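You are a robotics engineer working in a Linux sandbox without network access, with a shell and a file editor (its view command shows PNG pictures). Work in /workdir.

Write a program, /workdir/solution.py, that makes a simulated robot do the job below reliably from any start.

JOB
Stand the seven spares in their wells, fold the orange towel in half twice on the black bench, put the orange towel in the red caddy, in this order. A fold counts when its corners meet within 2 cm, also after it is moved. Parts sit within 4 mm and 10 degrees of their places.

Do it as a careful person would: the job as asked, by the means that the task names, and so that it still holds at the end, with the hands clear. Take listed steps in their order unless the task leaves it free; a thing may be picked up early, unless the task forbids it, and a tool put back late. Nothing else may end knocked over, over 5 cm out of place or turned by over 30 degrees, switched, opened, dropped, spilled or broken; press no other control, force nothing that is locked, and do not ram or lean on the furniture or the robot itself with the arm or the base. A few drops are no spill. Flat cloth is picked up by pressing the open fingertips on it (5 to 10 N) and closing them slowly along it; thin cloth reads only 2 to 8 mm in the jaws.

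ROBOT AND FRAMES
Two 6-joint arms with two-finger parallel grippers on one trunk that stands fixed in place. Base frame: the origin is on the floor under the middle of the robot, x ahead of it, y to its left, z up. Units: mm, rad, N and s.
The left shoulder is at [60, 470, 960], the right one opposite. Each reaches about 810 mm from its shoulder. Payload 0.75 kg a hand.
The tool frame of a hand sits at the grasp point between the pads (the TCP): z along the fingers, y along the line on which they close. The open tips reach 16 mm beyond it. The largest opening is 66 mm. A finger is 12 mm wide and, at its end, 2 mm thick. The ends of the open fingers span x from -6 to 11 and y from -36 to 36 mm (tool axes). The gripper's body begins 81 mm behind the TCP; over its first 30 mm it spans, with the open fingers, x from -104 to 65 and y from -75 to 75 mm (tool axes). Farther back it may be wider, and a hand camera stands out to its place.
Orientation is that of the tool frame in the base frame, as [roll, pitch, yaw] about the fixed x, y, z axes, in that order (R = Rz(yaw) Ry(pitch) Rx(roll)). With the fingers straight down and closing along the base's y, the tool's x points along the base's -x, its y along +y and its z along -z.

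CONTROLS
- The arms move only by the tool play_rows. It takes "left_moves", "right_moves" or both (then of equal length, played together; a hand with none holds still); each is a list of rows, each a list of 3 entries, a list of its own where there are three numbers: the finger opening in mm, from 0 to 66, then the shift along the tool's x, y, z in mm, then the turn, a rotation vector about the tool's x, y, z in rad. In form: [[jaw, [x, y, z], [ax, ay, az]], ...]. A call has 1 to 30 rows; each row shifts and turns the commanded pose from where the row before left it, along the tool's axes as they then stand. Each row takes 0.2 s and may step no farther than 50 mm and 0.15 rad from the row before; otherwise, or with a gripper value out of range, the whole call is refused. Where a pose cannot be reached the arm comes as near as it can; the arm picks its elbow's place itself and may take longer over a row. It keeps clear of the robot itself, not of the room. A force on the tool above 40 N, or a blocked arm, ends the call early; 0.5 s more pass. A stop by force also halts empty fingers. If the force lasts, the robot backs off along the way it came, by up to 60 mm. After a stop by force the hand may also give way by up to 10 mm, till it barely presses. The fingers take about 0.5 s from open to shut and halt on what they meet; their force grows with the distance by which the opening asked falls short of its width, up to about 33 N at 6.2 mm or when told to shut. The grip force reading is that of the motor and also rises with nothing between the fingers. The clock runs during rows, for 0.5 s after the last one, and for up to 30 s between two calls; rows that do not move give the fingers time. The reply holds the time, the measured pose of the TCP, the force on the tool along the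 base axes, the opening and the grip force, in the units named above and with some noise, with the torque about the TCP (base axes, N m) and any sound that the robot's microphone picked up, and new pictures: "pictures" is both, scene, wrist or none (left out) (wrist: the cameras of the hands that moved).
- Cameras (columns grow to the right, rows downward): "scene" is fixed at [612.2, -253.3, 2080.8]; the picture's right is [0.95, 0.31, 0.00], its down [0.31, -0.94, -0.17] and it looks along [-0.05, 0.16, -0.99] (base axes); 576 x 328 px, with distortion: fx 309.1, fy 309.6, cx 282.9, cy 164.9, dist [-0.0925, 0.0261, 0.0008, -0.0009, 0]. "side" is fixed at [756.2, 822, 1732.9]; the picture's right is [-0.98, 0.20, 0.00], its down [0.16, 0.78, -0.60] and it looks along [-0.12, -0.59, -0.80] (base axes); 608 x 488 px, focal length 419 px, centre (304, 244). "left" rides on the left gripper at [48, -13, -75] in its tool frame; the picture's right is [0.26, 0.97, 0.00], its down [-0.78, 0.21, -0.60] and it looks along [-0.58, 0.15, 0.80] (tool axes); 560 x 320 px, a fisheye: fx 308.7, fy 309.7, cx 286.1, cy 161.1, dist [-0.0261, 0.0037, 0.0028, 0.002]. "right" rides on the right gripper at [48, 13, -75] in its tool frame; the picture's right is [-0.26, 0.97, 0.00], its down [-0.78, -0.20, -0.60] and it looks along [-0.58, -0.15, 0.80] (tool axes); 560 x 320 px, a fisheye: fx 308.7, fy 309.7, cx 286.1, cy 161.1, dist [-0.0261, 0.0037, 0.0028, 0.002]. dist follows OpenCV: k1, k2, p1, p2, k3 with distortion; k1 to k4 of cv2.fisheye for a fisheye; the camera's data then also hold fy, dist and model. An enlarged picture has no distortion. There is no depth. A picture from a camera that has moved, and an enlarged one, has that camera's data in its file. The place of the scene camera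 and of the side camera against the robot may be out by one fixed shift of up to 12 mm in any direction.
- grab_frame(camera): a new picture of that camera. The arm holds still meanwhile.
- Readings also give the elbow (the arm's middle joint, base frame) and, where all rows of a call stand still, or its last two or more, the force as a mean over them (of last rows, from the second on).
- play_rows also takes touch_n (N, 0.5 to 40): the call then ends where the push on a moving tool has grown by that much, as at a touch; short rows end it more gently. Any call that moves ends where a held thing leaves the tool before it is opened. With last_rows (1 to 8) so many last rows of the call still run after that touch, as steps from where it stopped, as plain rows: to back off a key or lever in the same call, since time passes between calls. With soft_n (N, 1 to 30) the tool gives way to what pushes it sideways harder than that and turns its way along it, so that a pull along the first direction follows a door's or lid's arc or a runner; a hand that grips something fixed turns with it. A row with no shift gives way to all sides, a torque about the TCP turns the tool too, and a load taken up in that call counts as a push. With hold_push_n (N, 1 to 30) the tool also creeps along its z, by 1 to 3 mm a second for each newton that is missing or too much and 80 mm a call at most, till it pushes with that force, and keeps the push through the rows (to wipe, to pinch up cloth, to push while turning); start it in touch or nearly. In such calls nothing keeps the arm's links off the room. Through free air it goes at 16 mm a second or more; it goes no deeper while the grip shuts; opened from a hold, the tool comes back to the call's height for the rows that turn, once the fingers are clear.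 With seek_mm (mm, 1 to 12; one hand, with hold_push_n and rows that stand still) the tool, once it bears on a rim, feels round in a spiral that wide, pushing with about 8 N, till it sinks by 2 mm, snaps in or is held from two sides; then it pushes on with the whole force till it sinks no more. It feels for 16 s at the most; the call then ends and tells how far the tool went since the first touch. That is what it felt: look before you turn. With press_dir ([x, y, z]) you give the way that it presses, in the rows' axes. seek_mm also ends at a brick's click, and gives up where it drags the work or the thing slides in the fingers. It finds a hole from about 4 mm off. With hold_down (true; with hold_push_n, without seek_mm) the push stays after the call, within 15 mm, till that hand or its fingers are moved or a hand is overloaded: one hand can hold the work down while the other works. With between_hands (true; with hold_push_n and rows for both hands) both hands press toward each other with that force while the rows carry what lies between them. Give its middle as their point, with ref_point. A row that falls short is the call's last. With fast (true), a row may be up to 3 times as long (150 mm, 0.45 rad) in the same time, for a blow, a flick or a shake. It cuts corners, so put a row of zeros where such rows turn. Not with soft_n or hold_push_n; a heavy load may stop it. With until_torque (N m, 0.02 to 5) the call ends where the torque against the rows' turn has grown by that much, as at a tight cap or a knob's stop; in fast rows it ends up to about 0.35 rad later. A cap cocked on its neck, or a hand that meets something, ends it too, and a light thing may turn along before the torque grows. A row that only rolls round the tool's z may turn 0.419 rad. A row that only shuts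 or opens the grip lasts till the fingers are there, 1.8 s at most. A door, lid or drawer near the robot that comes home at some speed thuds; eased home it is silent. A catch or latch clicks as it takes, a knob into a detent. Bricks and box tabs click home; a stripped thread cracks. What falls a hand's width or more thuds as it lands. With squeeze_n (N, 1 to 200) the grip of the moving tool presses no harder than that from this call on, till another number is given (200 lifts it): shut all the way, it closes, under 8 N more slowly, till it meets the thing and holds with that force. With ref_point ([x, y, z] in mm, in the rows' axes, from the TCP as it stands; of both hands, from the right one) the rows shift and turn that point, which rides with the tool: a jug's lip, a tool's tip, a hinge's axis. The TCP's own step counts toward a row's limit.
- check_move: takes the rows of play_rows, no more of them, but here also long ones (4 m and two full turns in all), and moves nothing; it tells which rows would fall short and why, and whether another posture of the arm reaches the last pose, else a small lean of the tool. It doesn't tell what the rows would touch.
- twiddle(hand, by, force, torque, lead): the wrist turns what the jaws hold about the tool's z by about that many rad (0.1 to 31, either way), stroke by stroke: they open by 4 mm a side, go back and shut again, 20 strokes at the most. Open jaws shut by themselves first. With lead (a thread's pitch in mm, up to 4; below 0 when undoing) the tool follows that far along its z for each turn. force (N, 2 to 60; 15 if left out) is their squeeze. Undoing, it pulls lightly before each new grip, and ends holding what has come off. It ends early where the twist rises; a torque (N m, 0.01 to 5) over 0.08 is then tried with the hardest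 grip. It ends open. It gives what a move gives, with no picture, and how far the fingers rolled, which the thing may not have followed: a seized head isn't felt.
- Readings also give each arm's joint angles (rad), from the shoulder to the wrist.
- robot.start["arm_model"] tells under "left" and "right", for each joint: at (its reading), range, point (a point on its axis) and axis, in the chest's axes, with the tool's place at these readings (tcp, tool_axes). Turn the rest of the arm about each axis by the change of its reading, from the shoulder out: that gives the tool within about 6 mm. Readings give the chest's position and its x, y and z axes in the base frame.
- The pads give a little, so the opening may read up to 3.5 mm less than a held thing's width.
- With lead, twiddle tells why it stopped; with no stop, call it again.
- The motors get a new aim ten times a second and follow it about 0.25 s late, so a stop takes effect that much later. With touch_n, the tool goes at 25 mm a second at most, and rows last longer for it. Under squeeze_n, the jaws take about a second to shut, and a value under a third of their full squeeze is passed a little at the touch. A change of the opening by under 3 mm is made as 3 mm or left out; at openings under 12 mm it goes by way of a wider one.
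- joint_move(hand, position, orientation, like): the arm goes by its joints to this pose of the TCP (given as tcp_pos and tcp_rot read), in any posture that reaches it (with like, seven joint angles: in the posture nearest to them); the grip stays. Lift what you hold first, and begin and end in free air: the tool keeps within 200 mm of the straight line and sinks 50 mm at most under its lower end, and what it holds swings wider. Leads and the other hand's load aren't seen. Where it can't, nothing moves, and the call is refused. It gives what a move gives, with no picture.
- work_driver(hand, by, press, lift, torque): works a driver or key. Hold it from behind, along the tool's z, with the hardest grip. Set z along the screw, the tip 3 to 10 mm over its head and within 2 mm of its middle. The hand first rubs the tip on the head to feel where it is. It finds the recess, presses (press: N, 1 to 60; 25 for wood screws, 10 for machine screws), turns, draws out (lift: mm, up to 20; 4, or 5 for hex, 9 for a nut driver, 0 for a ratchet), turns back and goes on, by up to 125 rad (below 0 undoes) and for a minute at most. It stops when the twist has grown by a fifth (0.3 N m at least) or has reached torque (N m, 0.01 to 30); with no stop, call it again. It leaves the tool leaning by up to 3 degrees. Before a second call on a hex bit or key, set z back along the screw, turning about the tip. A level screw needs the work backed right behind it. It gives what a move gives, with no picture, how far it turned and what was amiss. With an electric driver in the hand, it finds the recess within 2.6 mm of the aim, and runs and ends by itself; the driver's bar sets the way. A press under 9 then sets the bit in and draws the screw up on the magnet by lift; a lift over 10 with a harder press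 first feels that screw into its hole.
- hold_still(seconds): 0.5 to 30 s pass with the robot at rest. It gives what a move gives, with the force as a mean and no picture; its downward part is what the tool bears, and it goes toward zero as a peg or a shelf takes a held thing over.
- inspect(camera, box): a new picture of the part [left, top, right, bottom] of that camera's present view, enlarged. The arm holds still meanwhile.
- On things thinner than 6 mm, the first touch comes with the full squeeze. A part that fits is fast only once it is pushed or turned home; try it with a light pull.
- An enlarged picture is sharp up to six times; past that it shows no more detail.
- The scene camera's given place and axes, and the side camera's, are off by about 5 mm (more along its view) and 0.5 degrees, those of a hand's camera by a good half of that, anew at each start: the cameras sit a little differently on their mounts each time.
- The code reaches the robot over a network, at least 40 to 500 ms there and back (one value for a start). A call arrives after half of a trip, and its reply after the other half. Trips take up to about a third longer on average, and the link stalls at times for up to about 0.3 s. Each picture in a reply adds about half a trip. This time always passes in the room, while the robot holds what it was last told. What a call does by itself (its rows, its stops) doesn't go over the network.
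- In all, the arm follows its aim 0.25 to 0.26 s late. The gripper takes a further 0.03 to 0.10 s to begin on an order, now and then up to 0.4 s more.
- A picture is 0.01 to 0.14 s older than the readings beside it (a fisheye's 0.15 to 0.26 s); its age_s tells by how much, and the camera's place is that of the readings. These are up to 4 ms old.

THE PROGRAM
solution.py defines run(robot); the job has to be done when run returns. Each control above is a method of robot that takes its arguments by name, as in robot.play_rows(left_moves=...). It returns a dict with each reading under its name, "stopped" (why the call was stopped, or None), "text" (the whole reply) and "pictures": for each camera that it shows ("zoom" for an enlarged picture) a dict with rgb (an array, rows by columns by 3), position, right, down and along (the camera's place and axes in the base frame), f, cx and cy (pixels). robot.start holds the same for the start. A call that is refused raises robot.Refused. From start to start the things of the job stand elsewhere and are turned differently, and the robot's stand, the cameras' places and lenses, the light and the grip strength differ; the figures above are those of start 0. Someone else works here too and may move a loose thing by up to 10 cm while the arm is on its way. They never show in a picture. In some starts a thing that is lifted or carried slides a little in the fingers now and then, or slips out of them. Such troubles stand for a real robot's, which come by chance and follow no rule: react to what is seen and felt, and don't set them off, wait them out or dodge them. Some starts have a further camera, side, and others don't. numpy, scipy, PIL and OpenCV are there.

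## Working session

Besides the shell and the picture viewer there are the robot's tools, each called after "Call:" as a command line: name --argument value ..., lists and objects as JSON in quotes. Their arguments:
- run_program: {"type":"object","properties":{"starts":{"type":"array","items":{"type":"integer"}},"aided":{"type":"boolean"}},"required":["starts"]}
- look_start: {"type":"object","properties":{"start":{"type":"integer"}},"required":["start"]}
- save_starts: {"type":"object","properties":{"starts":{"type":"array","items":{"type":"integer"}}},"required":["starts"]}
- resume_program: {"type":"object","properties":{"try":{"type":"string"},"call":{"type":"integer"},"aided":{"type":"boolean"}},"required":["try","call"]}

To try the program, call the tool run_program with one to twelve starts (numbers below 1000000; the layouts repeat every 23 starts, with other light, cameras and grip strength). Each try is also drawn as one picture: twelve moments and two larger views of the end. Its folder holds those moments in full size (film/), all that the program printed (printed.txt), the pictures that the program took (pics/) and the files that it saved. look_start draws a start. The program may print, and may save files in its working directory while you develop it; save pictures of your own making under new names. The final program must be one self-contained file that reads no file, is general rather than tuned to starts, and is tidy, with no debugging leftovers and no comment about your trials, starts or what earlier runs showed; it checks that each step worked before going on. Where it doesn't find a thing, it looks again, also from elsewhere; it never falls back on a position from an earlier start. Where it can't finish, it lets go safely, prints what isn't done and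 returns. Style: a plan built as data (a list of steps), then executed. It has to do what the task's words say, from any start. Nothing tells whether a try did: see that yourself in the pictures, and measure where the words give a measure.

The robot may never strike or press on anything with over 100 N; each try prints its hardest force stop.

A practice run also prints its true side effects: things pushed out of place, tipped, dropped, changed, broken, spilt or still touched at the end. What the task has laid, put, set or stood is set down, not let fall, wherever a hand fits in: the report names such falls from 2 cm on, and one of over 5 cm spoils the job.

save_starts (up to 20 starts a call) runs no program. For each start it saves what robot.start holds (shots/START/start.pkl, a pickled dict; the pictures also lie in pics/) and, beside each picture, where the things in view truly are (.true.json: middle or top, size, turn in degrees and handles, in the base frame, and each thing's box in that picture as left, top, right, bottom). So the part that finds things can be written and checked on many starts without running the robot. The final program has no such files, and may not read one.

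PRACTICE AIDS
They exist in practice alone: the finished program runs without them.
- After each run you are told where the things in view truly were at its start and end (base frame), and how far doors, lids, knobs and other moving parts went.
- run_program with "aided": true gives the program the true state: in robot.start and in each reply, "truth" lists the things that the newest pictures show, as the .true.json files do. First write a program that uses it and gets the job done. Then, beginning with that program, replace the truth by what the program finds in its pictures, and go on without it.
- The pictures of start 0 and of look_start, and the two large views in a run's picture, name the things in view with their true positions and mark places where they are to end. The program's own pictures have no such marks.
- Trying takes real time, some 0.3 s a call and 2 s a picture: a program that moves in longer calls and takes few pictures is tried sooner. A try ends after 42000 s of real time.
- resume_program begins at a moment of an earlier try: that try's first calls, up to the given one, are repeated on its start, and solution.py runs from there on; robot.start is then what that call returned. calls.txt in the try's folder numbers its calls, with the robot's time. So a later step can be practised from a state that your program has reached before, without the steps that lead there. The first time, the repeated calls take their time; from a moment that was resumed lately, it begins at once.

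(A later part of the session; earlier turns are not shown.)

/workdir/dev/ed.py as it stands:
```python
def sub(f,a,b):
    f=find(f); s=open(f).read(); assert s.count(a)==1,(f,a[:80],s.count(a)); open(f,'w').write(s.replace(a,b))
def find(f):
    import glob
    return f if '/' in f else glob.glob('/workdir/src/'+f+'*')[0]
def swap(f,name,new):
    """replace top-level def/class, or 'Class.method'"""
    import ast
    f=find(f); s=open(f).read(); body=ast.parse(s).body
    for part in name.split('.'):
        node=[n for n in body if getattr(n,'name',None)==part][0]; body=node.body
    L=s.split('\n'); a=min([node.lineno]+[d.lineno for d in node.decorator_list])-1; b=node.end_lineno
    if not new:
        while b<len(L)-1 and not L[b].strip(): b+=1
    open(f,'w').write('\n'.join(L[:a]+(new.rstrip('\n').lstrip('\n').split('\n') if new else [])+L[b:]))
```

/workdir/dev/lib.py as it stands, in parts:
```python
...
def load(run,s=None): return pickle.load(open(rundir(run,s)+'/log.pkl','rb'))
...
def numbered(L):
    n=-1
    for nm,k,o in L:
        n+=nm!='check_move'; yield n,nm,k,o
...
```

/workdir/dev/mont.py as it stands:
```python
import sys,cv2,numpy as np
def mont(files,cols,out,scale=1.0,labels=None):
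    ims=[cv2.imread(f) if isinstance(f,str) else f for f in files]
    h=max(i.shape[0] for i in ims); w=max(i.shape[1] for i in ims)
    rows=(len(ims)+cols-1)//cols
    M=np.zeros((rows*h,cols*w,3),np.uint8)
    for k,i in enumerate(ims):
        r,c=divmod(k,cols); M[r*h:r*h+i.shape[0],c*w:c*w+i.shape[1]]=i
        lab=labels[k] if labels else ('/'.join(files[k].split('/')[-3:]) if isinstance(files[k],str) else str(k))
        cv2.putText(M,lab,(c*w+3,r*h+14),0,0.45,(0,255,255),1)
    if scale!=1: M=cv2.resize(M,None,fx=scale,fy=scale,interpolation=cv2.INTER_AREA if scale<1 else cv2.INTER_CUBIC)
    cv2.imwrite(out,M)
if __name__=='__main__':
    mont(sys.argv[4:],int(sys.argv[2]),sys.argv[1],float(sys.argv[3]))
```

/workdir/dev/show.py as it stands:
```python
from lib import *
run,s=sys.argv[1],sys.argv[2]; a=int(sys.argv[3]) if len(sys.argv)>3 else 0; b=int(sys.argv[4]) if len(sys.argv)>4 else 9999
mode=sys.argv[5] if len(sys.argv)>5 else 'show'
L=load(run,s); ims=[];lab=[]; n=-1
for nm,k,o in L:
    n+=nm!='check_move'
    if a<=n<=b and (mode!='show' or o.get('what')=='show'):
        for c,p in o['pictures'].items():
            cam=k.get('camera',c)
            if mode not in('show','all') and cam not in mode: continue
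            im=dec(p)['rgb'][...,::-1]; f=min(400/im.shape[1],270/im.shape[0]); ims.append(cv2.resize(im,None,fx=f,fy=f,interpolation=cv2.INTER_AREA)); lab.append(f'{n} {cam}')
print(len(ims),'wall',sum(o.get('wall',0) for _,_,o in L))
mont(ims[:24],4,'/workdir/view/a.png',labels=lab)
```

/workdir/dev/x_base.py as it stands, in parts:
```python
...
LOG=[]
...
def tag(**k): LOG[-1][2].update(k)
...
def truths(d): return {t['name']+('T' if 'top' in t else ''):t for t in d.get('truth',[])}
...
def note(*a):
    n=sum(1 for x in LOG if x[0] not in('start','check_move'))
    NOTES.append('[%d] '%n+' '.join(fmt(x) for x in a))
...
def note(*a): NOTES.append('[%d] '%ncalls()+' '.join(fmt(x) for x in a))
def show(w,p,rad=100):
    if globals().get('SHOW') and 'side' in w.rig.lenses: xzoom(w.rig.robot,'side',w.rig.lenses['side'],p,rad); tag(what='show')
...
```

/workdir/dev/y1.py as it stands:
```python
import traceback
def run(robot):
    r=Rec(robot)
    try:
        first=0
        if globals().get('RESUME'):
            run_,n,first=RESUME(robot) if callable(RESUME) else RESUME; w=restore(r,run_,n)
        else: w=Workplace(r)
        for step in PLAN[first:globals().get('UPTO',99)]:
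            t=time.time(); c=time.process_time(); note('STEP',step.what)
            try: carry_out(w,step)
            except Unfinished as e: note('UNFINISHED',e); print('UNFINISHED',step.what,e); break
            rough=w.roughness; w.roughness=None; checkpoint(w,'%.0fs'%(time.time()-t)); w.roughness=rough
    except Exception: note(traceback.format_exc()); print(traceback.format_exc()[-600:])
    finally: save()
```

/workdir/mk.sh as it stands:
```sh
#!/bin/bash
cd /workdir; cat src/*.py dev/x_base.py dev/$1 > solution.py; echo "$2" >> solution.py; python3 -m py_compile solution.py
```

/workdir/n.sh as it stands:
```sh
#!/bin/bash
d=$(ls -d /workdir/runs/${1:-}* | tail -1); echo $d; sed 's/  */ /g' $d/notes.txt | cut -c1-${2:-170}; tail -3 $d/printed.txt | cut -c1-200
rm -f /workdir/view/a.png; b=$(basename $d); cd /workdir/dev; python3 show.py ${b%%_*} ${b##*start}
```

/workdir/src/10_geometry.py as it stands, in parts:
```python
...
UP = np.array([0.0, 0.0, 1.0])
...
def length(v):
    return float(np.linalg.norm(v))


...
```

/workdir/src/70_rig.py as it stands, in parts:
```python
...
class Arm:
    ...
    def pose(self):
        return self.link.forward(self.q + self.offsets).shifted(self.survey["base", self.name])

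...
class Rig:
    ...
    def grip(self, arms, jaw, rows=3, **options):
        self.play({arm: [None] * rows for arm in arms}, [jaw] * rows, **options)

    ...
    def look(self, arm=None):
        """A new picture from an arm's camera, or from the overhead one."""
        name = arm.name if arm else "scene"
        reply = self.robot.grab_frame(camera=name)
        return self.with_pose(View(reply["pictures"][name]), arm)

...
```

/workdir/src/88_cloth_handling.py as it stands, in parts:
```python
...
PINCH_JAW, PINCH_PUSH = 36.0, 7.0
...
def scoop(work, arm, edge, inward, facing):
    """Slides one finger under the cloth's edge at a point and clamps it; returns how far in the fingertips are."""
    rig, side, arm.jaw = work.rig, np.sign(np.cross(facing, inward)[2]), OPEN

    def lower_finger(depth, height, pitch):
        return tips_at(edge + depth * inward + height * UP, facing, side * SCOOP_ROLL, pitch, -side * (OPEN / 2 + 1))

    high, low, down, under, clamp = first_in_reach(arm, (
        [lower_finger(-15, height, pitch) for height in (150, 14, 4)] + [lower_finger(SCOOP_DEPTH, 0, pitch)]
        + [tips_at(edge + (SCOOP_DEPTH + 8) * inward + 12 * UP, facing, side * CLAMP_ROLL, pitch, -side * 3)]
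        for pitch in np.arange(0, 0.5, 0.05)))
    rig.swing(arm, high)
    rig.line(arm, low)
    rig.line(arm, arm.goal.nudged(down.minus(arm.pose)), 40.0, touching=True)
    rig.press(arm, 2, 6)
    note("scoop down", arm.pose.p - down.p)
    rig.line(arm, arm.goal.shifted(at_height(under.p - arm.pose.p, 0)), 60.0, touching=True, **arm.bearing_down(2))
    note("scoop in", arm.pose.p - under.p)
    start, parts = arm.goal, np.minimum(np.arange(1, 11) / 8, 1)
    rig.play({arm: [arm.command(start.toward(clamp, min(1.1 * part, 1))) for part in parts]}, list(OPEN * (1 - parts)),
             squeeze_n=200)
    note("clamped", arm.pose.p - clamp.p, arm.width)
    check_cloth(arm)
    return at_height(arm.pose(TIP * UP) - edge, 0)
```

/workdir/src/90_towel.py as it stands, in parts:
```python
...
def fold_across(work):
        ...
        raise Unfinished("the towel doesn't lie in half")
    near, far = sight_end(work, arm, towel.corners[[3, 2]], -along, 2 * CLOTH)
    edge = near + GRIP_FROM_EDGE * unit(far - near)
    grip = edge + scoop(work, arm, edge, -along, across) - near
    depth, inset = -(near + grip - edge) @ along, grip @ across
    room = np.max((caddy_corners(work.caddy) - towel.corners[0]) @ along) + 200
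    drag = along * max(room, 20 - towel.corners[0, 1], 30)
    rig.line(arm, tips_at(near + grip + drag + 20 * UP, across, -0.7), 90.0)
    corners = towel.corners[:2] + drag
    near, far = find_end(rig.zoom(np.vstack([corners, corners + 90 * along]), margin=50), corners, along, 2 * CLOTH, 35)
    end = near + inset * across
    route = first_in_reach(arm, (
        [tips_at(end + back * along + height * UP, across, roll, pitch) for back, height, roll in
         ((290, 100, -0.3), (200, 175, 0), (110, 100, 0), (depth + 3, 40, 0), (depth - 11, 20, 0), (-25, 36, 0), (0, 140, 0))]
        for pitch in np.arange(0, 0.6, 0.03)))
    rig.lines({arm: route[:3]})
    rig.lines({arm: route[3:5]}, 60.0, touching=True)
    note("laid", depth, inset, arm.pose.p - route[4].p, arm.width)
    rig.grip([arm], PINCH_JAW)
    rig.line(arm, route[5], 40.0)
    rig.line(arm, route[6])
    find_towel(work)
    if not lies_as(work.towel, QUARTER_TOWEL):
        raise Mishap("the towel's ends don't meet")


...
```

```bash
cd /workdir && ./n.sh
```

```text
/workdir/runs/033_start57
[485] STEP fold the towel in half along its length
[488] towel [ 425. -187.2 680.5 -158. 631.3 243.2 393.6 216.5] 404.49 [257.2 239.2] 12.00
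[488] TRUE ((421 -187 2) (672 -158 4) (625 237 2) (383 210 2)) 0.97 gaps (253 244 398 399 471 468)
[490] end left [385.7 214.2 632. 243.3] [-7.9 -2.3 0.6 0.1]
[493] end right [ 426.9 -183.7 685.5 -155.9] [1.9 3.5 5. 2.1]
[493] reach left 3 0.05
[493] reach right 53 0.05
[499] pressed ([-0.1 0.5 2.5] [-0.7 0.7 0.7])
[500] STOPPED stopped in row 3 (left hand): the held thing left the tool; the commanded pose is now the (26.90 26.20)
[502] pinched (([-0.4 2.6 2.4] 3.70) ([-3.5 -4.1 1.2] 3.70))
[504] up 3.70 3.70
[511] towel [ 360.5 -165.5 489.6 -160.8 485.6 240.4 352. 236.8] 401.75 [129.2 133.6] 96.00
[511] TRUE ((360 -165 7) (362 -165 2) (357 231 2) (352 232 7)) 0.51 gaps (2 5 396 397 396 397)
[511] CHECKPOINT 511 135s
[511] STEP fold the towel in half across
[513] towel [ 360.4 -165.5 489.3 -161.1 485.7 240.5 352.2 236.7] 401.93 [128.9 133.6] 88.00
[513] TRUE ((360 -165 7) (362 -165 2) (357 231 2) (352 232 7)) 0.51 gaps (2 5 396 397 396 397)
[515] end left [355.9 237.4 492.4 236.5] [ 3.7 0.7 6.7 -4. ]
[515] reach left 0 0.05
[519] scoop down [-0.1 0.7 -4.8]
[520] scoop in [0.6 0.3 2.2]
[521] clamped [-1.8 -0.8 -5.2] 4.80
[523] end scene [346.2 -12.3 475.1 -9.3] [-11.4 -32.3 -11.5 -33.7]
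[523] reach left 8 0.05
[525] laid 41.07 48.01 [5.4 3.4 2.5] 4.40
[531] towel [350. -10.7 478.4 -7.6 484. 191.2 352.4 194.8] 202.19 [128.3 131.6] 220.00
[531] TRUE ((340 5 6) (351 -12 2) (354 9 26) (349 -12 15)) 0.26 gaps (20 22 21 19 15 2)
[531] CHECKPOINT 531 80s
[531] STEP square the towel's corners
[533] towel [349.8 -10.4 478.5 -7.5 483.9 191.2 352.5 194.6] 201.93 [128.6 131.5] 212.00
[533] TRUE ((340 5 6) (351 -12 2) (354 9 26) (349 -12 15)) 0.26 gaps (20 22 21 19 15 2)
[533] reach right 0 0.05
[536] squared [ 0.8 -3. -2.1]
[540] towel [349.3 -9. 478.5 -8.3 484. 191.1 352.9 194.8] 201.66 [129.1 131.1] 252.00
[540] TRUE ((340 6 6) (351 -11 2) (353 10 26) (350 -7 15)) 0.26 gaps (20 17 21 16 14 4)
[540] CHECKPOINT 540 17s
[540] STEP put the towel in the caddy
[543] towel [349.4 -8.8 478.3 -8.1 484. 191.3 352.8 194.8] 201.56 [128.9 131.2] 224.00
[543] TRUE ((340 6 6) (351 -11 2) (353 10 26) (350 -7 15)) 0.26 gaps (20 17 21 16 14 4)
[545] end right [344.5 -9.2 475.5 -7.9] [-4.9 -0.3 -2.9 0.2]
[545] reach right 0 0.05
[549] scoop down [ 0.6 -0.1 -3. ]
[550] scoop in [ 3.9 -3.5 1.2]
[551] clamped [-0.3 2.8 -0.8] 8.80
[552] reach right 6 -0.10
[552] MISHAP put the towel in the caddy the towel is out of the right arm's reach
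[558] towel [444.2 9.4 505.8 139.8 335.2 173.4 343.8 36.3] 138.83 [140.7 131.9] 7296.00
[558] TRUE ((393 114 75) (315 -30 2) (374 157 18) (402 156 29)) 0.25 gaps (164 28 196 43 47 205)
[558] UNFINISHED the towel isn't folded
While trying to put the towel in the caddy: the towel is out of the right arm's reach
UNFINISHED put the towel in the caddy the towel isn't folded
0 wall 291.39307951927185Traceback (most recent call last):
  File "/workdir/dev/show.py", line 13, in <module>
    mont(ims[:24],4,'/workdir/view/a.png',labels=lab)
    ~~~~^^^^^^^^^^^^^^^^^^^^^^^^^^^^^^^^^^^^^^^^^^^^^
  File "/workdir/dev/mont.py", line 4, in mont
    h=max(i.shape[0] for i in ims); w=max(i.shape[1] for i in ims)
ValueError: max() iterable argument is empty
```

```bash
cd /workdir/dev && python3 show.py 033 57 20 62 all
```

```text
16 wall 291.39307951927185
```

View /workdir/view/a.png

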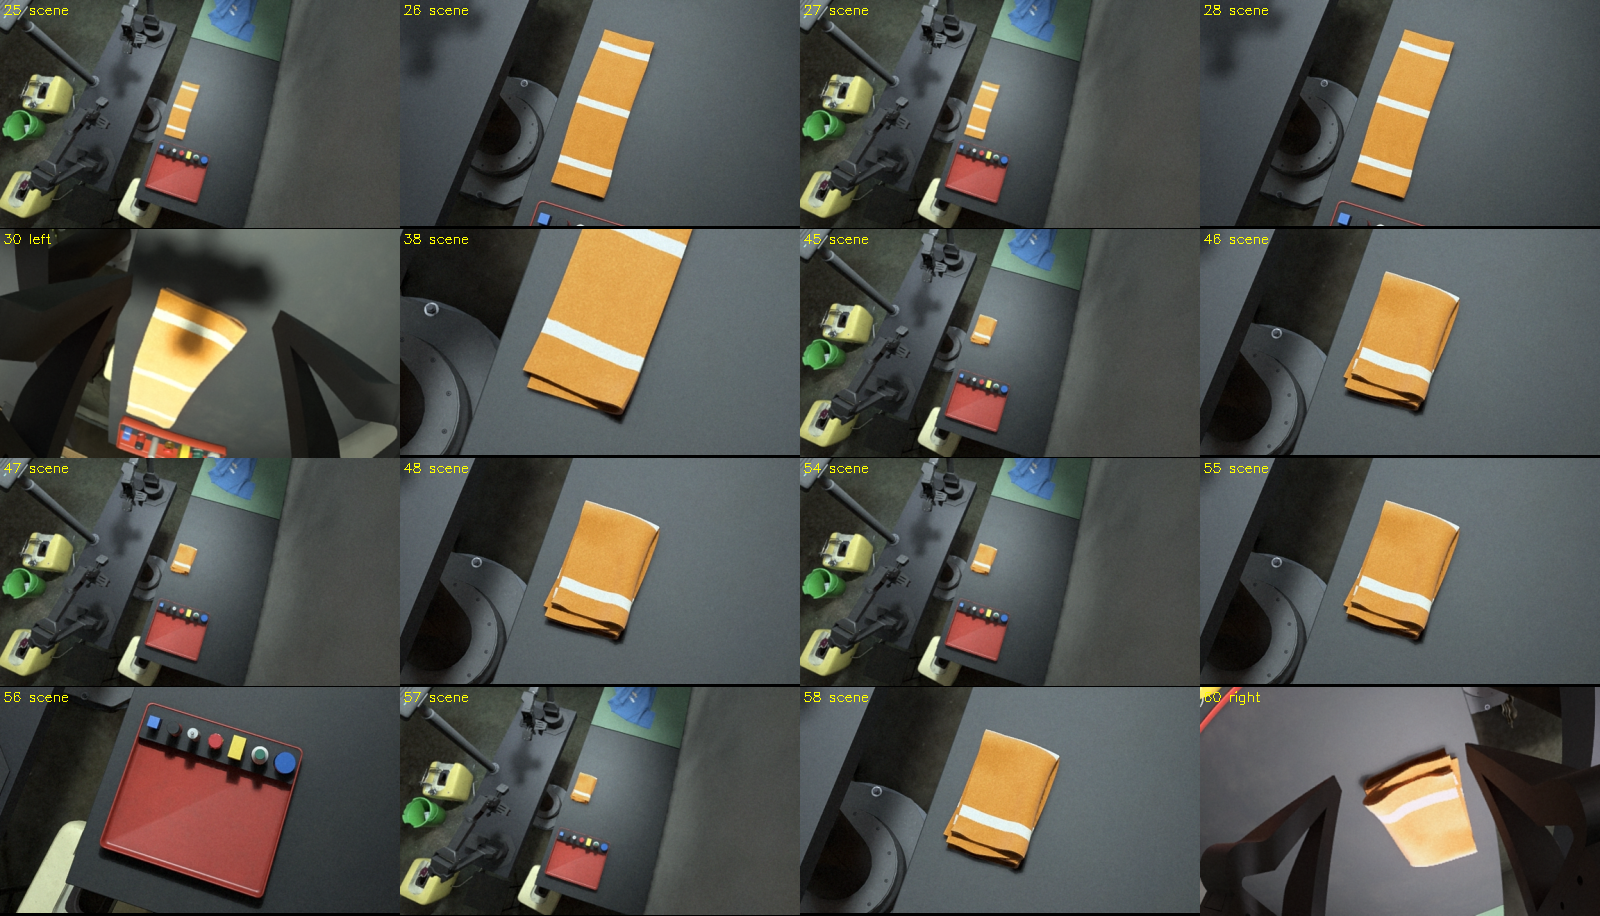

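```bash
cd /workdir; cat dev/x_towel.py | cut -c1-230; ls dev/x*.py; ls runs | tr '\n' ' '; for r in 022 023; do cut -c1-200 runs/${r}_*/notes.txt; done
```

```text
def xreach(arm,p,closing,extra=0.06):
    out=arm.outward(p); b=heading(out); f=b+wrap(closing+math.pi/2-b,math.pi)
    return xreachf(arm,p,f,extra)
def xreachf(arm,p,f,extra=0.06,pitch_only=True):
    out=arm.outward(p); d=level(f) if pitch_only else out
    for t in np.arange(0,1.4,.005):
        T=Pose(p,hand_axes(f,d*t))
        if arm.ease(T)>extra: return T
    raise Unfinished('reach %s'%p)
def xtowel(w,label='',side=True):
    r=w.rig.robot
    w.rig.zoom(np.array(w.tw['centre']),margin=getattr(w,'mg',230)); t=truths(LOG[-1][2]).get('orange towel') or w.tw; w.tw=t; tag(what='show')
    if side: xzoom(r,'side',w.rig.lenses['side'],t['centre'],getattr(w,'mg',230)*.8); tag(what='show'); t=w.tw=truths(LOG[-1][2]).get('orange towel') or t
    c=np.array(t['own_corners']); note(label,(c-[0,0,w.bench]).astype(int).tolist(),'top',t['top_z']-w.bench,{k:v for k,v in t.items() if k not in('own_corners','corners','name','centre','top_z','box')}); return c
def close_up(w,p,rad=70): xzoom(w.rig.robot,'side',w.rig.lenses['side'],p,rad); tag(what='show')
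def st(w,arm,label): note(label,arm.name,arm.pose.p-[0,0,w.bench],'goal',arm.goal.p-[0,0,w.bench],'F',arm.force,'w',arm.width,w.rig.reply['stopped'] or '')
def tipz(T,jaw): return T([[x,y*(jaw/2+1),16.5] for x in(-5,5) for y in(-1,1)])[:,2].min()
def ontip(T,z,jaw=0):
    tip=T([0,0,15]); T=T.shifted(at_height(T.p-tip,0)); return T.shifted(UP*(z-tipz(T,jaw)))
def xpinch(w,goals,jaw=40,push=7,show=True):
    rig=w.rig; arms=list(goals)
    for a in arms: a.jaw=jaw
    rig.follow({a:a.swing_to(a.raised(T,150)) for a,T in goals.items()})
    rig.follow({a:a.line_to(T.shifted(UP*25)) for a,T in goals.items()})
    rig.follow({a:a.line_to(T.shifted(UP*3)) for a,T in goals.items()},50,touching=True)
    rig.play({a:[None]*8 for a in arms},hold_push_n=push,squeeze_n=200)
    for a in arms: st(w,a,'press')
    jaws=list(np.linspace(jaw,0,10))+[0,0]
    for _ in range(6):
        js=[j for j in jaws if j<max(a.width for a in arms)]
        if not rig.play({a:[None]*len(js) for a in arms},js,hold_push_n=push): break
    for a in arms: st(w,a,'closed')
def fix011(w):
    for a in w.arms:
        a.sag=np.array([0.011,0.075,0.0105]); a.doubt=np.diag([0,0,0,0,0,0,0.002,0.005,0.001])**2; a.forget_aim()
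    w.tw={'centre':[422,80,749]}
def xlay(w,A,F,hang,B,d,lead=40,show=True):
    """lift from A (dict of points), lay so that pinch ends at B moving along d"""
    rig=w.rig; z0=w.bench+20
    def T(a,p,h): return xreachf(a,at_height(p,z0+h),F[a])
    rig.follow({a:a.line_to(T(a,A[a],30)) for a in A},60)
    rig.follow({a:a.line_to(T(a,A[a],hang+10)) for a in A},100)
    for a in A: st(w,a,'up')
    S={a:B[a]-d*(hang+lead) for a in A}
    rig.follow({a:a.line_to(T(a,S[a],hang)) for a in A},100)
    if show: xtowel(w,'hang')
    rig.follow({a:a.line_to(T(a,(S[a]+B[a])/2,hang/2)) for a in A},80)
    if show: xtowel(w,'half')
    rig.follow({a:a.line_to(T(a,B[a],6)) for a in A},80,touching=True)
    for a in A: st(w,a,'end')
    if show: close_up(w,list(A)[0].pose.p,110)
    rig.grip(list(A),45); rig.follow({a:a.line_to(a.goal.shifted(UP*130+d*20)) for a in A},100); rig.park(*A)
def H(tip,f,pitch=0,roll=0,off=0):
    """tip = point at tool (0,off,16.5); roll>0 swings tips to the left of facing"""
    R=turn(level(f)*roll)@hand_axes(f,level(f)*pitch)
    return Pose(np.array(tip,float)-R@[0,off,16.5]+UP*5*abs(math.sin(pitch)),R)
def via(*P):
    def p(s):
        i=min(int(s*(len(P)-1)),len(P)-2); return P[i].toward(P[i+1],s*(len(P)-1)-i)
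    return p
def least_pitch(arm,fn):
    for t in np.arange(0,1.0,.03):
        P=fn(t)
        if arm.ease(*P)>0.05: note('pitch',arm.name,t*57); return P
    raise Unfinished('reach %s %s'%(arm.name,[(round(arm.ease(p),2),arm.link.inverse(p).round(2).tolist()) for p in fn(0.1) if arm.ease(p)<.05]))
def go(w,P,idx,speed=90,**k): return w.rig.follow({a:via(a.goal,*[P[a][i] for i in idx]) for a in P},speed,**k)
def xfold1(w,inset=45,jaw=36):
    rig=w.rig; L,R=w.arms; b=w.bench
    c=xtowel(w,'start',False); tag(what=None)
    u=unit(at_height(c[1]+c[2]-c[0]-c[3],0)); v=np.cross(UP,u)
    A={L:(c[2]+c[3])/2-v*inset,R:(c[0]+c[1])/2+v*inset}; half=length(A[L]-A[R])/2
    U,V=w.caddy.R[:,0],w.caddy.R[:,1]; m=w.caddy([-15,395,0]); m=m+V*max(10-m[1],0); P={}
    for a,sg in((L,1),(R,-1)):
        f0,f1=heading(-sg*v),heading(-sg*V); B=m+V*sg*(half+2)
        def fn(t):
            ro=-sg*next((x for x in np.arange(.6,0,-.05) if a.ease(H(B+U*25+UP*25,f1,t,-sg*x))>.06),0); w.ro=ro
            return [H(at_height(A[a],b+4),f0,t),H(at_height(A[a],b+35),f0,t),H(at_height(A[a],b+170)+v*sg*3,f0,t),
                H(B-U*175+UP*155,f1,t),H(B-U*90+UP*70,f1,t,ro/2),H(B-U*22+UP*14,f1,t,ro),H(B+UP*8,f1,t,ro),H(B+U*25+UP*25,f1,t,ro),H(B+U*25+UP*150,f1,t)]
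        P[a]=least_pitch(a,fn); note('pitch roll',w.ro)
    xpinch(w,{a:P[a][0] for a in P},jaw,show=False)
    go(w,P,[1],60); go(w,P,[2]); go(w,P,[3]); go(w,P,[4,5,6],touching=True); rig.grip([L,R],20); go(w,P,[7,8]); rig.park(L,R)
    w.tw['centre']=m-U*60; c=xtowel(w,'fold1'); checkpoint(w); return c
def xscoop(w,a,e,d,f,depth=27,jaw=60,ro=.8,push=2,speed=20):
    """e edge point, d direction into cloth, f facing"""
    rig=w.rig; sg=np.sign(np.cross(level(f),d)[2]); a.jaw=jaw
    S=lambda s,z,off=jaw/2+1: H(e+d*s+UP*z,f,0,sg*ro,-sg*off)
    rig.swing(a,S(-15,150)); rig.line(a,S(-15,14)); rig.line(a,S(-15,4),40)
    dn=lambda:(-a.aim.R[2]).tolist()
    rig.play({a:[None]*6},hold_push_n=push,press_dir=dn()); st(w,a,'down'); note(a.pose([0,-sg*(jaw/2+1),16.5])-e)
    err=S(depth,0).p-a.pose.p; err[2]=0
    rig.line(a,a.goal.shifted(err),speed,touching=True,pictures='wrist',hold_push_n=push,press_dir=dn()); tag(what='show'); st(w,a,'in'); note(a.pose([0,-sg*(jaw/2+1),16.5])-e)
    g=a.goal; js=np.linspace(jaw,0,9)[1:]; end=H(e+d*(depth+8)+UP*12,f,0,sg*.75,-sg*3)
    rig.play({a:[a.command(g.toward(end,min(1,(jaw-j)/(jaw-6)))) for j in js]+[None]*2},list(js)+[0,0],squeeze_n=200,pictures='wrist'); tag(what='show'); st(w,a,'shut')
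def xfold2(w,inset=50,far=20,lean=0.0,high=False):
    rig=w.rig; L,R=w.arms; b=w.bench; c=np.array(w.tw['own_corners'])
    v=unit(at_height(c[2]+c[3]-c[0]-c[1],0)); u=np.cross(v,UP); f=heading(u); w.v=v
    e=at_height((c[2]+c[3])/2+u*inset,b); xscoop(w,L,e,-v,f,30,66,.9,2,60)
    end=at_height((c[0]+c[1])/2+u*inset,b); drag=max(350-w.caddy.inverse()(end)[1],far-end[1])
    rig.line(L,H(e-v*15+UP*20,f,0,-.7),50)
    if high:
        n=end+v*drag; P=[H(e-v*40+UP*200,f,0,-.3),H(n+v*90+UP*385,f,0,-.3),H(n+v*60+UP*350,f,0,-.3),H(n+v*290+UP*120,f,0,0)]; note('pitch ease',L.ease(*P)); go(w,{L:P},[0,1]); close_up(w,n+UP*200,220); go(w,{L:P},[2,3])
    else: rig.line(L,H(e+v*(drag-27)+UP*20,f,0,-.7),100)
    w.tw['centre']=end+v*(drag+150); c=xtowel(w,'dragged',False)
    end=at_height((c[0]+c[1])/2+u*inset,b)
    ro=next((x for x in np.arange(lean,0,-.05) if L.ease(H(end-v*5+UP*25,f,0,x))>0.03),0)
    P=[H(end+v*290+UP*100,f,0,-.3*(not high)),H(end+v*200+UP*175,f),H(end+v*110+UP*100,f,0,ro/2),H(end+v*45+UP*40,f,0,ro),H(end+v*31+UP*20,f,0,ro)]; note('pitch ease',ro,L.ease(*P))
    go(w,{L:P},[0,1,2]); go(w,{L:P},[3,4],60,touching=True); close_up(w,end+v*50,100); st(w,L,'end')
    rig.play({L:[L.command(L.goal.shifted(UP*18*math.sin(ro)))]*3},[36]*3); rig.line(L,H(end-v*25+UP*36,f,0,ro/2),40); rig.line(L,H(end+UP*140,f)); rig.park(L)
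    w.tw['centre']=end+v*100; w.mg=130; xtowel(w,'fold2'); checkpoint(w)
def xrub(w,a,p,by,f,push=4):
    rig=w.rig; a.jaw=0; P=least_pitch(a,lambda t:[H(p+UP*z,f,t) for z in(120,30,12)])
    rig.swing(a,P[0]); go(w,{a:P},[1,2],80); dn=lambda:(-a.aim.R[2]).tolist()
    rig.play({a:[None]*6},hold_push_n=push,press_dir=dn()); st(w,a,'rub')
    rig.line(a,a.goal.shifted(by),20,touching=True,hold_push_n=push,press_dir=dn()); st(w,a,'rubbed')
    rig.line(a,a.goal.shifted(UP*30),40); rig.line(a,P[0]); rig.park(a)

def xstow(w):
    rig=w.rig; L,R=w.arms; b=w.bench; c=np.array(w.tw['own_corners']); U,V=w.caddy.R[:,0],w.caddy.R[:,1]; v=w.v; u=np.cross(v,UP); f=heading(u)
    e=at_height(c.mean(0)+u*50,b); e=e+v*(np.min((c-e)@v)); xscoop(w,R,e,v,f,32,66,.9,2,60)
    rig.line(R,H(e+v*40+UP*30,f,0,.6),50); rig.line(R,H(e+v*110+UP*150,f,0,.1),80); rig.line(R,H(e+v*110+UP*215,f,0,.1),80);  close_up(w,R.pose.p-UP*90,130)
    F=heading(V); end=w.caddy([25,-36-10,4])
    rig.follow({R:R.swing_to(H(e+v*40+UP*310,f,0,.2),H(w.caddy([-100,0,310]),F,0,0),H(end-U*135+UP*200,F,0,0))},120); close_up(w,R.pose.p-UP*90,160)
    ro=next(x for x in np.arange(.75,0,-.03) if R.ease(H(end+UP*14,F,0,x))>0.03)
    P=[H(end-U*150+UP*155,F,0,0),H(end-U*100+UP*95,F,0,ro/2),H(end-U*30+UP*35,F,0,ro),H(end+UP*14,F,0,ro)]; note('pitch ease',ro,R.ease(*P))
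    go(w,{R:P},[0,1],70);close_up(w,end-U*50,130); go(w,{R:P},[2,3],70,touching=True); close_up(w,end-U*50,130); st(w,R,'end')
    rig.play({R:[R.command(R.goal.shifted(UP*5))]*3},[44]*3); close_up(w,end-U*50,130); rig.line(R,H(end+U*50+UP*30,F,0,ro/3),50); rig.line(R,H(end+U*50+UP*130,F)); rig.park(R)
    w.tw['centre']=end-U*60; c=xtowel(w,'stowed'); note(w.caddy.inverse()(c))
dev/x1.py
dev/x2.py
dev/x3.py
dev/x4.py
dev/x5.py
dev/x6.py
dev/x7.py
dev/x8.py
dev/x9.py
dev/x_base.py
dev/x_towel.py
002_start1 004_start21 005_start0 006_start1 006_start19 006_start3 006_start4 006_start6 007_start4 008_start16 008_start21 008_start4 009_start21 010_start11 010_start22 011_start1 012_start1 013_start1 014_start1 015_start1 016_start1 017_start1 018_start1 019_start1 020_start1 021_start1 022_start1 023_start1 024_start1 025_start1 026_start23 026_start25 026_start26 026_start28 026_start30 026_start31 026_start33 026_start35 026_start36 026_start38 027_start2 028_start1 028_start2 028_start3 029_start12 029_start13 029_start14 029_start2 029_start5 029_start7 029_start8 029_start9 030_start2 030_start46 030_start47 030_start49 030_start5 030_start50 030_start52 030_start56 030_start57 030_start61 030_start8 030_start9 032_start57 033_start57 [270] start ((326 -136 0) (576 -98 3) (514 295 0) (272 259 0)) top 15.96 {'lies_open': 0.97}
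[270] pitch left 0.00
[270] pitch roll -0.40
[270] pitch right 10.26
[270] pitch roll 0
[274] press left [399.6 232.   18.4] goal [399.4 232.1  18.3] F [-1.7  1.8  9.1] w 35.00 
[274] press right [446.7 -75.7  19.9] goal [446.8 -75.6  19.9] F [-2.7 -3.6  7.7] w 35.00 
[275] STOPPED stopped in row 3 (right hand): the held thing left the tool; the commanded pose is now the measured one None
[276] STOPPED stopped in row 1 (right hand): the held thing left the tool; the commanded pose is now the measured one None
[277] STOPPED stopped in row 1 (right hand): the held thing left the tool; the commanded pose is now the measured one None
[278] STOPPED stopped in row 2 (right hand): the held thing left the tool; the commanded pose is now the measured one None
[279] STOPPED stopped in row 2 (left hand): the held thing left the tool; the commanded pose is now the measured one None
[280] STOPPED stopped in row 2 (left hand): the held thing left the tool; the commanded pose is now the measured one None
[280] closed left [403.1 229.7  18.6] goal [402.9 229.7  18.5] F [-3.4  2.8  8.8] w 3.60 stopped in row 2 (left hand): the held thing left the tool; the commanded pose is now the measured one
[280] closed right [448.  -74.   21.1] goal [448.  -73.9  21.1] F [-7.  -7.6  8.9] w 8.90 stopped in row 2 (left hand): the held thing left the tool; the commanded pose is now the measured one
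[289] fold1 ((378 -146 6) (378 -136 0) (354 252 0) (348 252 5)) top 22.96 {'lies_open': 0.52}
[289] CHECKPOINT 289 
[293] down left [404.6 260.6  34. ] goal [404.5 260.5  34. ] F [-3.1  1.5  4. ] w 60.00 
[293] [-1.9 14.6  0.3]
[294] in left [413.9 226.1  33.9] goal [413.8 226.   33.9] F [-2.   5.3  4.9] w 60.20 
[294] [  7.  -19.9   0.2]
[295] shut left [408.7 222.7  28.1] goal [407.5 229.7  26.1] F [ 1.3  0.1 -0. ] w 8.20 
[298] dragged ((349 20 6) (353 19 0) (354 405 5) (347 413 20)) top 39.96 {'lies_open': 0.5}
[298] pitch ease 0.23
[302] end left [407.6  55.6  37.1] goal [403.8  54.2  31.4] F [-4.4  6.   2.7] w 7.90 
[302] CHECKPOINT 302 
[309] fold2 ((348 20 6) (353 19 0) (356 22 19) (353 7 17)) top 31.96 {'lies_open': 0.27}
[309] CHECKPOINT 309 
[313] down right [406.3   3.   37.2] goal [406.5   2.9  37. ] F [-3.3 -4.1  4.2] w 65.30 
[313] [  3.7 -15.5   0.2]
[314] in right [403.8  46.7  37.4] goal [404.   46.6  37.3] F [-2.8 -3.7  1.1] w 65.50 
[314] [ 1.4 27.9  0.6]
[315] shut right [399.8  43.8  28. ] goal [401.5  39.2  26.1] F [-0.9 -0.6  2.7] w 8.90 
[323] pitch ease 0.35 0.14
[325] end right [ 498.1 -362.8   37.6] goal [ 492.8 -362.3   33.6] F [ 5.6 -0.5  1.6] w 8.60 
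[331] stowed ((481 -414 16) (493 -411 26) (464 -410 4) (459 -415 10)) top 36.96 {'lies_open': 0.27}
[331] [[-51.3 -78.3  17. ] [-39.1 -76.3  27. ] [-67.9 -73.    5. ] [-73.3 -77.6  11. ]]
[313] down right [406.1   3.2  37.2] goal [406.3   3.1  37. ] F [-3.8 -4.   4.5] w 65.30 
[313] [  3.5 -15.2   0.2]
[314] in right [404.3  47.9  37.4] goal [404.5  47.8  37.3] F [-2.8 -4.1  3.1] w 65.50 
[314] [ 2.  29.3  0.5]
[315] shut right [399.8  45.8  28.2] goal [401.4  41.2  26.1] F [-0.2 -0.3  2.9] w 9.10 
[321] pitch ease 0.36 0.03
[325] end right [ 560.  -374.2   39.6] goal [ 560.5 -375.    33.5] F [-8.4 -1.7  2.9] w 8.90 
[332] stowed ((597 -419 9) (597 -415 4) (599 -417 23) (613 -414 18)) top 40.96 {'lies_open': 0.26}
[332] [[ 63.9 -92.6  10. ] [ 64.3 -88.6   5. ] [ 66.1 -90.7  24. ] [ 80.3 -88.9  19. ]]
```

```bash
cd /workdir; for r in 012 013 014 015 016 017 018 019 020 021 024 025; do echo "== $r"; grep -E "\(\(|closed|shut" runs/${r}_*/notes.txt | sed 's/  */ /g; s/goal.*F/F/; s/stopped.*//; s/top [0-9.]* {.lies_open.://' | cut -c1-130 | head -9; done
```

```text
== 012
[270] start ((326 -136 0) (576 -98 3) (514 295 0) (272 259 0))  0.97}
[275] closed left [504.9 270.7 18.8] F [-0.8 -0.4 7.7] w 3.60 
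[275] closed right [561.2 -74. 20.9] F [-4.7 -2.4 7.8] w 5.80 
[283] held ((327 -136 0) (337 -115 9) (289 244 26) (271 258 0))  0.44}
[288] fold1 ((327 -136 0) (333 -131 18) (273 248 27) (271 258 0))  0.45}
== 013
[270] start ((326 -136 0) (576 -98 3) (514 295 0) (272 259 0))  0.97}
[275] closed left [403.7 222.6 18.3] F [ 1.1 -0.3 7.7] w 3.80 
[275] closed right [446.4 -62.4 18.6] F [-1.3 -1.8 8.7] w 3.40 
[280] hang ((334 -132 8) (347 -129 6) (290 261 6) (276 257 6))  0.1}
[283] half ((344 -132 6) (355 -127 0) (292 261 0) (275 257 5))  0.37}
[290] fold1 ((389 -123 6) (395 -118 0) (326 267 0) (321 264 6))  0.5}
== 014
[295] closed left [421.1 82.2 20.5] F [-1.5 1.2 7.9] w 4.10 
[301] hang ((319 201 15) (404 54 0) (426 140 0) (361 212 12))  0.14}
[304] half ((327 178 0) (403 57 0) (427 140 0) (368 207 0))  0.2}
== 015
[295] closed left [391.9 207.9 20.2] F [-3.7 1.8 19.5] w 6.70 
[306] closed left [424.8 10.9 22.5] F [ 0.8 -1.3 4.9] w 6.20 
[317] closed left [459.8 108.1 20.7] F [-1.8 2.1 9. ] w 7.00 
[326] end ((355 -78 0) (402 -119 0) (327 268 1) (331 271 6))  0.48}
== 016
[270] start ((326 -136 0) (576 -98 3) (514 295 0) (272 259 0))  0.97}
== 017
[270] start ((326 -136 0) (576 -98 3) (514 295 0) (272 259 0))  0.97}
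[275] closed left [402.8 232.9 19.1] F [1.2 0.8 7.7] w 3.80 
[275] closed right [448.4 -73.8 20. ] F [-2.3 -2.5 7.9] w 3.60 
[284] fold1 ((472 -156 0) (486 -156 9) (447 239 6) (440 237 0))  0.51}
[291] shut left [389.1 193.6 25.8] F [-1.4 1.6 2.4] w 2.40 
[295] up ((472 -156 0) (483 -157 10) (447 96 12) (474 123 42))  0.4}
== 018
[270] start ((326 -136 0) (576 -98 3) (514 295 0) (272 259 0))  0.97}
== 019
[270] start ((326 -136 0) (576 -98 3) (514 295 0) (272 259 0))  0.97}
[275] closed left [402.2 232.8 19.1] F [1.3 0.5 7.6] w 3.80 
[275] closed right [449.7 -72.8 19.4] F [ 0.7 -0.1 8.1] w 4.30 
[284] fold1 ((387 -187 30) (410 -184 0) (353 197 0) (348 194 4))  0.49}
[291] shut left [399.4 161.2 24.5] F [-2.1 2.9 4.1] w 5.80 
[295] up ((387 -187 30) (410 -184 0) (360 146 74) (354 119 98))  0.44}
== 020
[270] start ((326 -136 0) (576 -98 3) (514 295 0) (272 259 0))  0.97}
[275] closed left [400.6 232.9 18.8] F [0.5 1.2 7.7] w 26.60 
[275] closed right [447.3 -74.9 20.2] F [-1.1 -2.7 9.9] w 26.90 
[284] fold1 ((378 -145 0) (381 -107 0) (348 249 0) (344 246 5))  0.51}
[290] shut left [402.5 222. 23.5] F [ 0.3 -0.7 1.1] w 10.30 
[293] dragged ((349 4 0) (354 35 0) (343 385 7) (338 394 29))  0.5}
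[303] fold2 ((209 147 -35) (222 171 -42) (100 289 264) (50 283 278))  0.21}
== 021
[290] shut left [395.7 220.7 19.5] F [-0.3 0.7 0.4] w 8.60 
[299] after ((365 -103 0) (369 -72 0) (345 288 0) (340 289 6))  0.5}
[305] shut left [393.1 263.2 21.2] F [-0.3 -0.3 0.1] w 8.90 
[314] after ((357 -60 1) (362 -33 0) (340 329 0) (339 331 6))  0.5}
[320] shut left [392.7 298.2 27.9] F [0.1 0.2 1.4] w 8.90 
[329] after ((350 -14 2) (355 11 0) (331 369 0) (332 374 8))  0.49}
== 024
[298] rubbed ((378 -153 5) (379 -137 0) (354 252 0) (344 244 3))  0.52}
[304] shut left [394.5 221.7 22.1] F [ 0.3 -0. 0. ] w 7.00 
[307] dragged ((336 113 6) (343 113 0) (332 477 21) (327 482 53))  0.5}
[316] fold2 ((336 114 6) (343 113 0) (341 121 25) (336 106 14))  0.27}
== 025
[318] waited ((336 114 6) (343 113 0) (341 121 25) (336 106 14))  0.27}
[327] rubbed ((336 114 6) (343 113 0) (340 118 21) (336 105 14))  0.27}
[335] pushed ((336 118 6) (343 114 0) (339 119 22) (338 114 16))  0.26}
```

```bash
cd /workdir/dev; cat > t.py <<'EOF'
from lib import *
L=load(33,57)
for n,nm,k,o in numbered(L):
    if 31<=n<=41 or 61<=n<=67:
        h='left' if n<50 else 'right'
        if nm=='play_rows': print(n,len(k[h+'_moves']),{a:b for a,b in k.items() if 'moves' not in a and a!='press_dir'},o[h+'_tcp_pos'],o[h+'_contact_force'],o.get(h+'_mean force'),o[h+'_width'],o[h+'_grasp_force'])
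print([o['text'] for n,nm,k,o in numbered(L) if n==35][0][:700])
EOF
python3 t.py
```

```text
31 16 {} [404.4, 243.0, 929.2] [1.2, 0.1, 1.2] None 66.0 0.1
32 9 {} [404.3, 243.0, 791.6] [-2.1, 0.7, 2.5] None 66.0 0.0
33 4 {} [407.1, 242.1, 786.8] [-1.4, 0.4, 0.5] None 66.0 0.0
34 6 {'hold_push_n': 2} [406.3, 242.4, 781.6] [-4.5, 3.6, 7.3] [-2.43, 1.55, 2.97] 65.6 0.1
35 7 {'hold_push_n': 2} [407.4, 197.3, 784.3] [-2.6, 0.9, 1.7] None 66.0 0.1
36 10 {'squeeze_n': 200} [403.7, 205.1, 765.3] [-0.9, -0.7, 1.4] [-0.76, 0.53, 1.25] 4.8 21.2
37 14 {} [400.1, 383.3, 772.7] [-0.2, -0.9, -1.8] None 4.4 20.7
39 24 {} [387.9, 107.4, 857.2] [-2.6, 3.8, 0.1] None 4.4 20.9
40 13 {} [392.2, 28.3, 778.0] [-3.4, 4.6, 1.8] None 4.4 20.8
41 3 {} [390.3, 26.9, 777.7] [-2.2, 4.7, 0.0] [-2.35, 4.19, 0.96] 36.4 0.1
61 17 {} [379.7, -14.4, 917.2] [-0.2, 0.4, 1.8] None 66.0 0.0
62 9 {} [376.4, -13.1, 782.6] [-2.1, -1.8, 2.0] None 66.0 0.1
63 4 {} [379.2, -12.3, 777.9] [-2.4, -3.4, 2.1] None 66.0 0.0
64 6 {'hold_push_n': 2} [379.4, -12.3, 774.8] [-5.0, -4.2, 5.3] [-3.77, -4.32, 4.42] 65.6 0.0
65 7 {'hold_push_n': 2} [383.6, 28.8, 774.2] [-2.8, -4.5, 3.1] None 65.6 0.0
66 10 {'squeeze_n': 200} [380.4, 24.5, 760.7] [-0.3, -0.9, 3.5] [-0.07, -0.32, 3.3] 8.8 26.4
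67 20 {} [387.2, 90.0, 952.6] [-0.2, 0.0, -3.1] None 8.5 25.8
clock: 784.7
left_tcp_pos: [407.4, 197.3, 784.3]
left_tcp_rot: [-2.215, -0.049, -3.091]
left_contact_force: [-2.6, 0.9, 1.7]
left_ft_torque: [-0.02, -0.03, -0.03]
left_width: 66.0
left_grasp_force: 0.1
left_joint angles: [0.316, 0.621, 0.0, 2.033, 1.504, 0.862, -0.89]
left_elbow: [271.9, 401.0, 1168.9]
right_tcp_pos: [90.6, -249.4, 1027.8]
right_tcp_rot: [-3.102, -0.044, -1.595]
right_contact_force: [-0.3, -2.6, -1.0]
right_ft_torque: [-0.03, 0.01, 0.01]
right_width: 20.1
right_grasp_force: 0.0
right_joint angles: [1.471, -0.419, 0.0, 2.094, -0.044, 1.508, -0.072]
right_elbow: [53.1, -537.2, 1258.1]
left joints allow a turn about the tool's z of: [2.094, -3.84]
chest position: [-0.0, 0.0, 95
```

```bash
cd /workdir/dev && cat >> x_base.py <<'EOF'
def peek(w,arm,rad=70):
    if globals().get('SHOW'):
        show(w,arm.pose(UP*16),rad); tr(w); w.rig.look(arm); tag(what='show')
def tr(w):
    t=truths(LOG[-1][2]).get('orange towel')
    if t:
        c=np.array(t['own_corners']); note('true',(c-[0,0,w.bench]).astype(int).tolist(),t['lies_open'],'gaps',[round(length((c[i]-c[j])[:2])) for i,j in((0,1),(2,3),(1,2),(0,3),(0,2),(1,3))])
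EOF
cat > e.py <<'EOF'
from ed import *
sub('88','''    note("scoop in", arm.pose.p - under.p)
''','''    note("scoop in", arm.pose.p - under.p)
    peek(work, arm)
''')
sub('88','''    note("clamped", arm.pose.p - clamp.p, arm.width)
''','''    note("clamped", arm.pose.p - clamp.p, arm.width)
    peek(work, arm)
''')
sub('90','''    corners = towel.corners[:2] + drag
''','''    peek(work, arm, 100)
    corners = towel.corners[:2] + drag
''')
sub('90','''    rig.grip([arm], PINCH_JAW)
''','''    peek(work, arm, 100)
    rig.grip([arm], PINCH_JAW)
''')
EOF
python3 e.py; cd ..; ./mk.sh y1.py "RESUME=('033_start57',511,12); UPTO=13; SHOW=1; TRIES=1"
```

```text
(no output)
```

Call:
resume_program --try "033_start57" --call 511 --aided true

```text
start 57: the program ran to its end; ended at 812 s after 28 calls; force stops 0; side effects: none; picture: runs/034_start57/film.png
truly, at the start (base frame, mm): grease pot middle [566.0, 523.0, 763.0], turned 147.0 degrees; small descaler bottle middle [474.0, 415.0, 781.0], turned -117.0 degrees; yellow thermostat carton middle [655.0, 282.0, 774.0], turned -20.0 degrees; drain valve middle [536.0, 438.0, 767.0], turned -95.0 degrees; anode rod middle [433.0, 334.0, 787.0], turned -82.0 degrees; sealant stick middle [549.0, 342.0, 775.0], turned 52.0 degrees; blue lamp carton middle [484.0, 287.0, 766.0], turned 25.0 degrees; orange towel middle [526.0, 26.0, 743.0], its own corners [[421.0, -187.0, 742.0], [672.0, -158.0, 744.0], [625.0, 237.0, 742.0], [383.0, 210.0, 742.0]], 97% lying open; black bench top [651.0, 5.0, 739.0], turned -88.0 degrees; red caddy top [527.0, -395.0, 743.0], turned -88.0 degrees
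truly, at the end (base frame, mm): grease pot middle [663.0, -243.0, 767.0], turned 43.0 degrees; small descaler bottle middle [609.0, -245.0, 785.0], turned 170.0 degrees; yellow thermostat carton middle [562.0, -246.0, 778.0], turned -88.0 degrees; drain valve middle [515.0, -247.0, 771.0], turned -179.0 degrees; anode rod middle [470.0, -248.0, 791.0], turned -156.0 degrees; sealant stick middle [427.0, -250.0, 779.0], turned -21.0 degrees; blue lamp carton middle [383.0, -251.0, 770.0], turned 1.0 degrees; orange towel middle [400.0, 105.0, 751.0], its own corners [[334.0, 22.0, 747.0], [338.0, 16.0, 742.0], [343.0, 14.0, 765.0], [342.0, -4.0, 752.0]], 27% lying open; black bench top [651.0, 5.0, 739.0], turned -88.0 degrees; red caddy top [527.0, -394.0, 743.0], turned -88.0 degrees
```

```bash
cd /workdir && ./n.sh
```

```text
/workdir/runs/034_start57
[511] STEP fold the towel in half across
[513] towel [ 360.1 -165.6 489.3 -161.5 485.7 240.3 352.1 236.8] 402.09 [129.3 133.6] 100.00
[513] TRUE ((360 -165 7) (362 -165 2) (357 231 2) (352 232 7)) 0.51 gaps (2 5 396 397 396 397)
[515] end left [355.5 236.8 492.5 235.7] [ 3.4 0. 6.9 -4.6]
[515] reach left 0 0.05
[519] scoop down [-0.1 1. -4.6]
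[520] scoop in [-0.6 -1.1 2.1]
[521] true ((360 -165 7) (362 -165 2) (364 222 7) (356 225 30)) 0.50 gaps (2 9 387 390 387 390)
[523] clamped [-2.3 -0.2 -6.1] 8.50
[524] true ((360 -165 7) (362 -165 2) (359 211 2) (353 224 32)) 0.50 gaps (2 14 376 389 376 389)
[527] true ((335 21 7) (338 14 2) (355 392 12) (352 406 42)) 0.49 gaps (8 14 378 385 372 392)
[529] end scene [339.2 15.9 469.2 10.8] [-18.2 -4. -17.5 -13.3]
[529] reach left 0 0.05
[531] laid 40.71 47.30 [4.1 2.9 1.5] 8.20
[532] true ((334 22 8) (338 16 2) (343 60 31) (340 41 60)) 0.26 gaps (7 19 44 20 39 25)
[539] towel [341. -3. 471.2 14.4 478.5 200.3 344.2 202.9] 195.98 [129.7 134.3] 384.00
[539] TRUE ((334 22 7) (338 16 2) (343 14 25) (342 -4 12)) 0.27 gaps (7 18 5 27 12 20)
[539] CHECKPOINT 539 96s
8 wall 95.5863344669342
```

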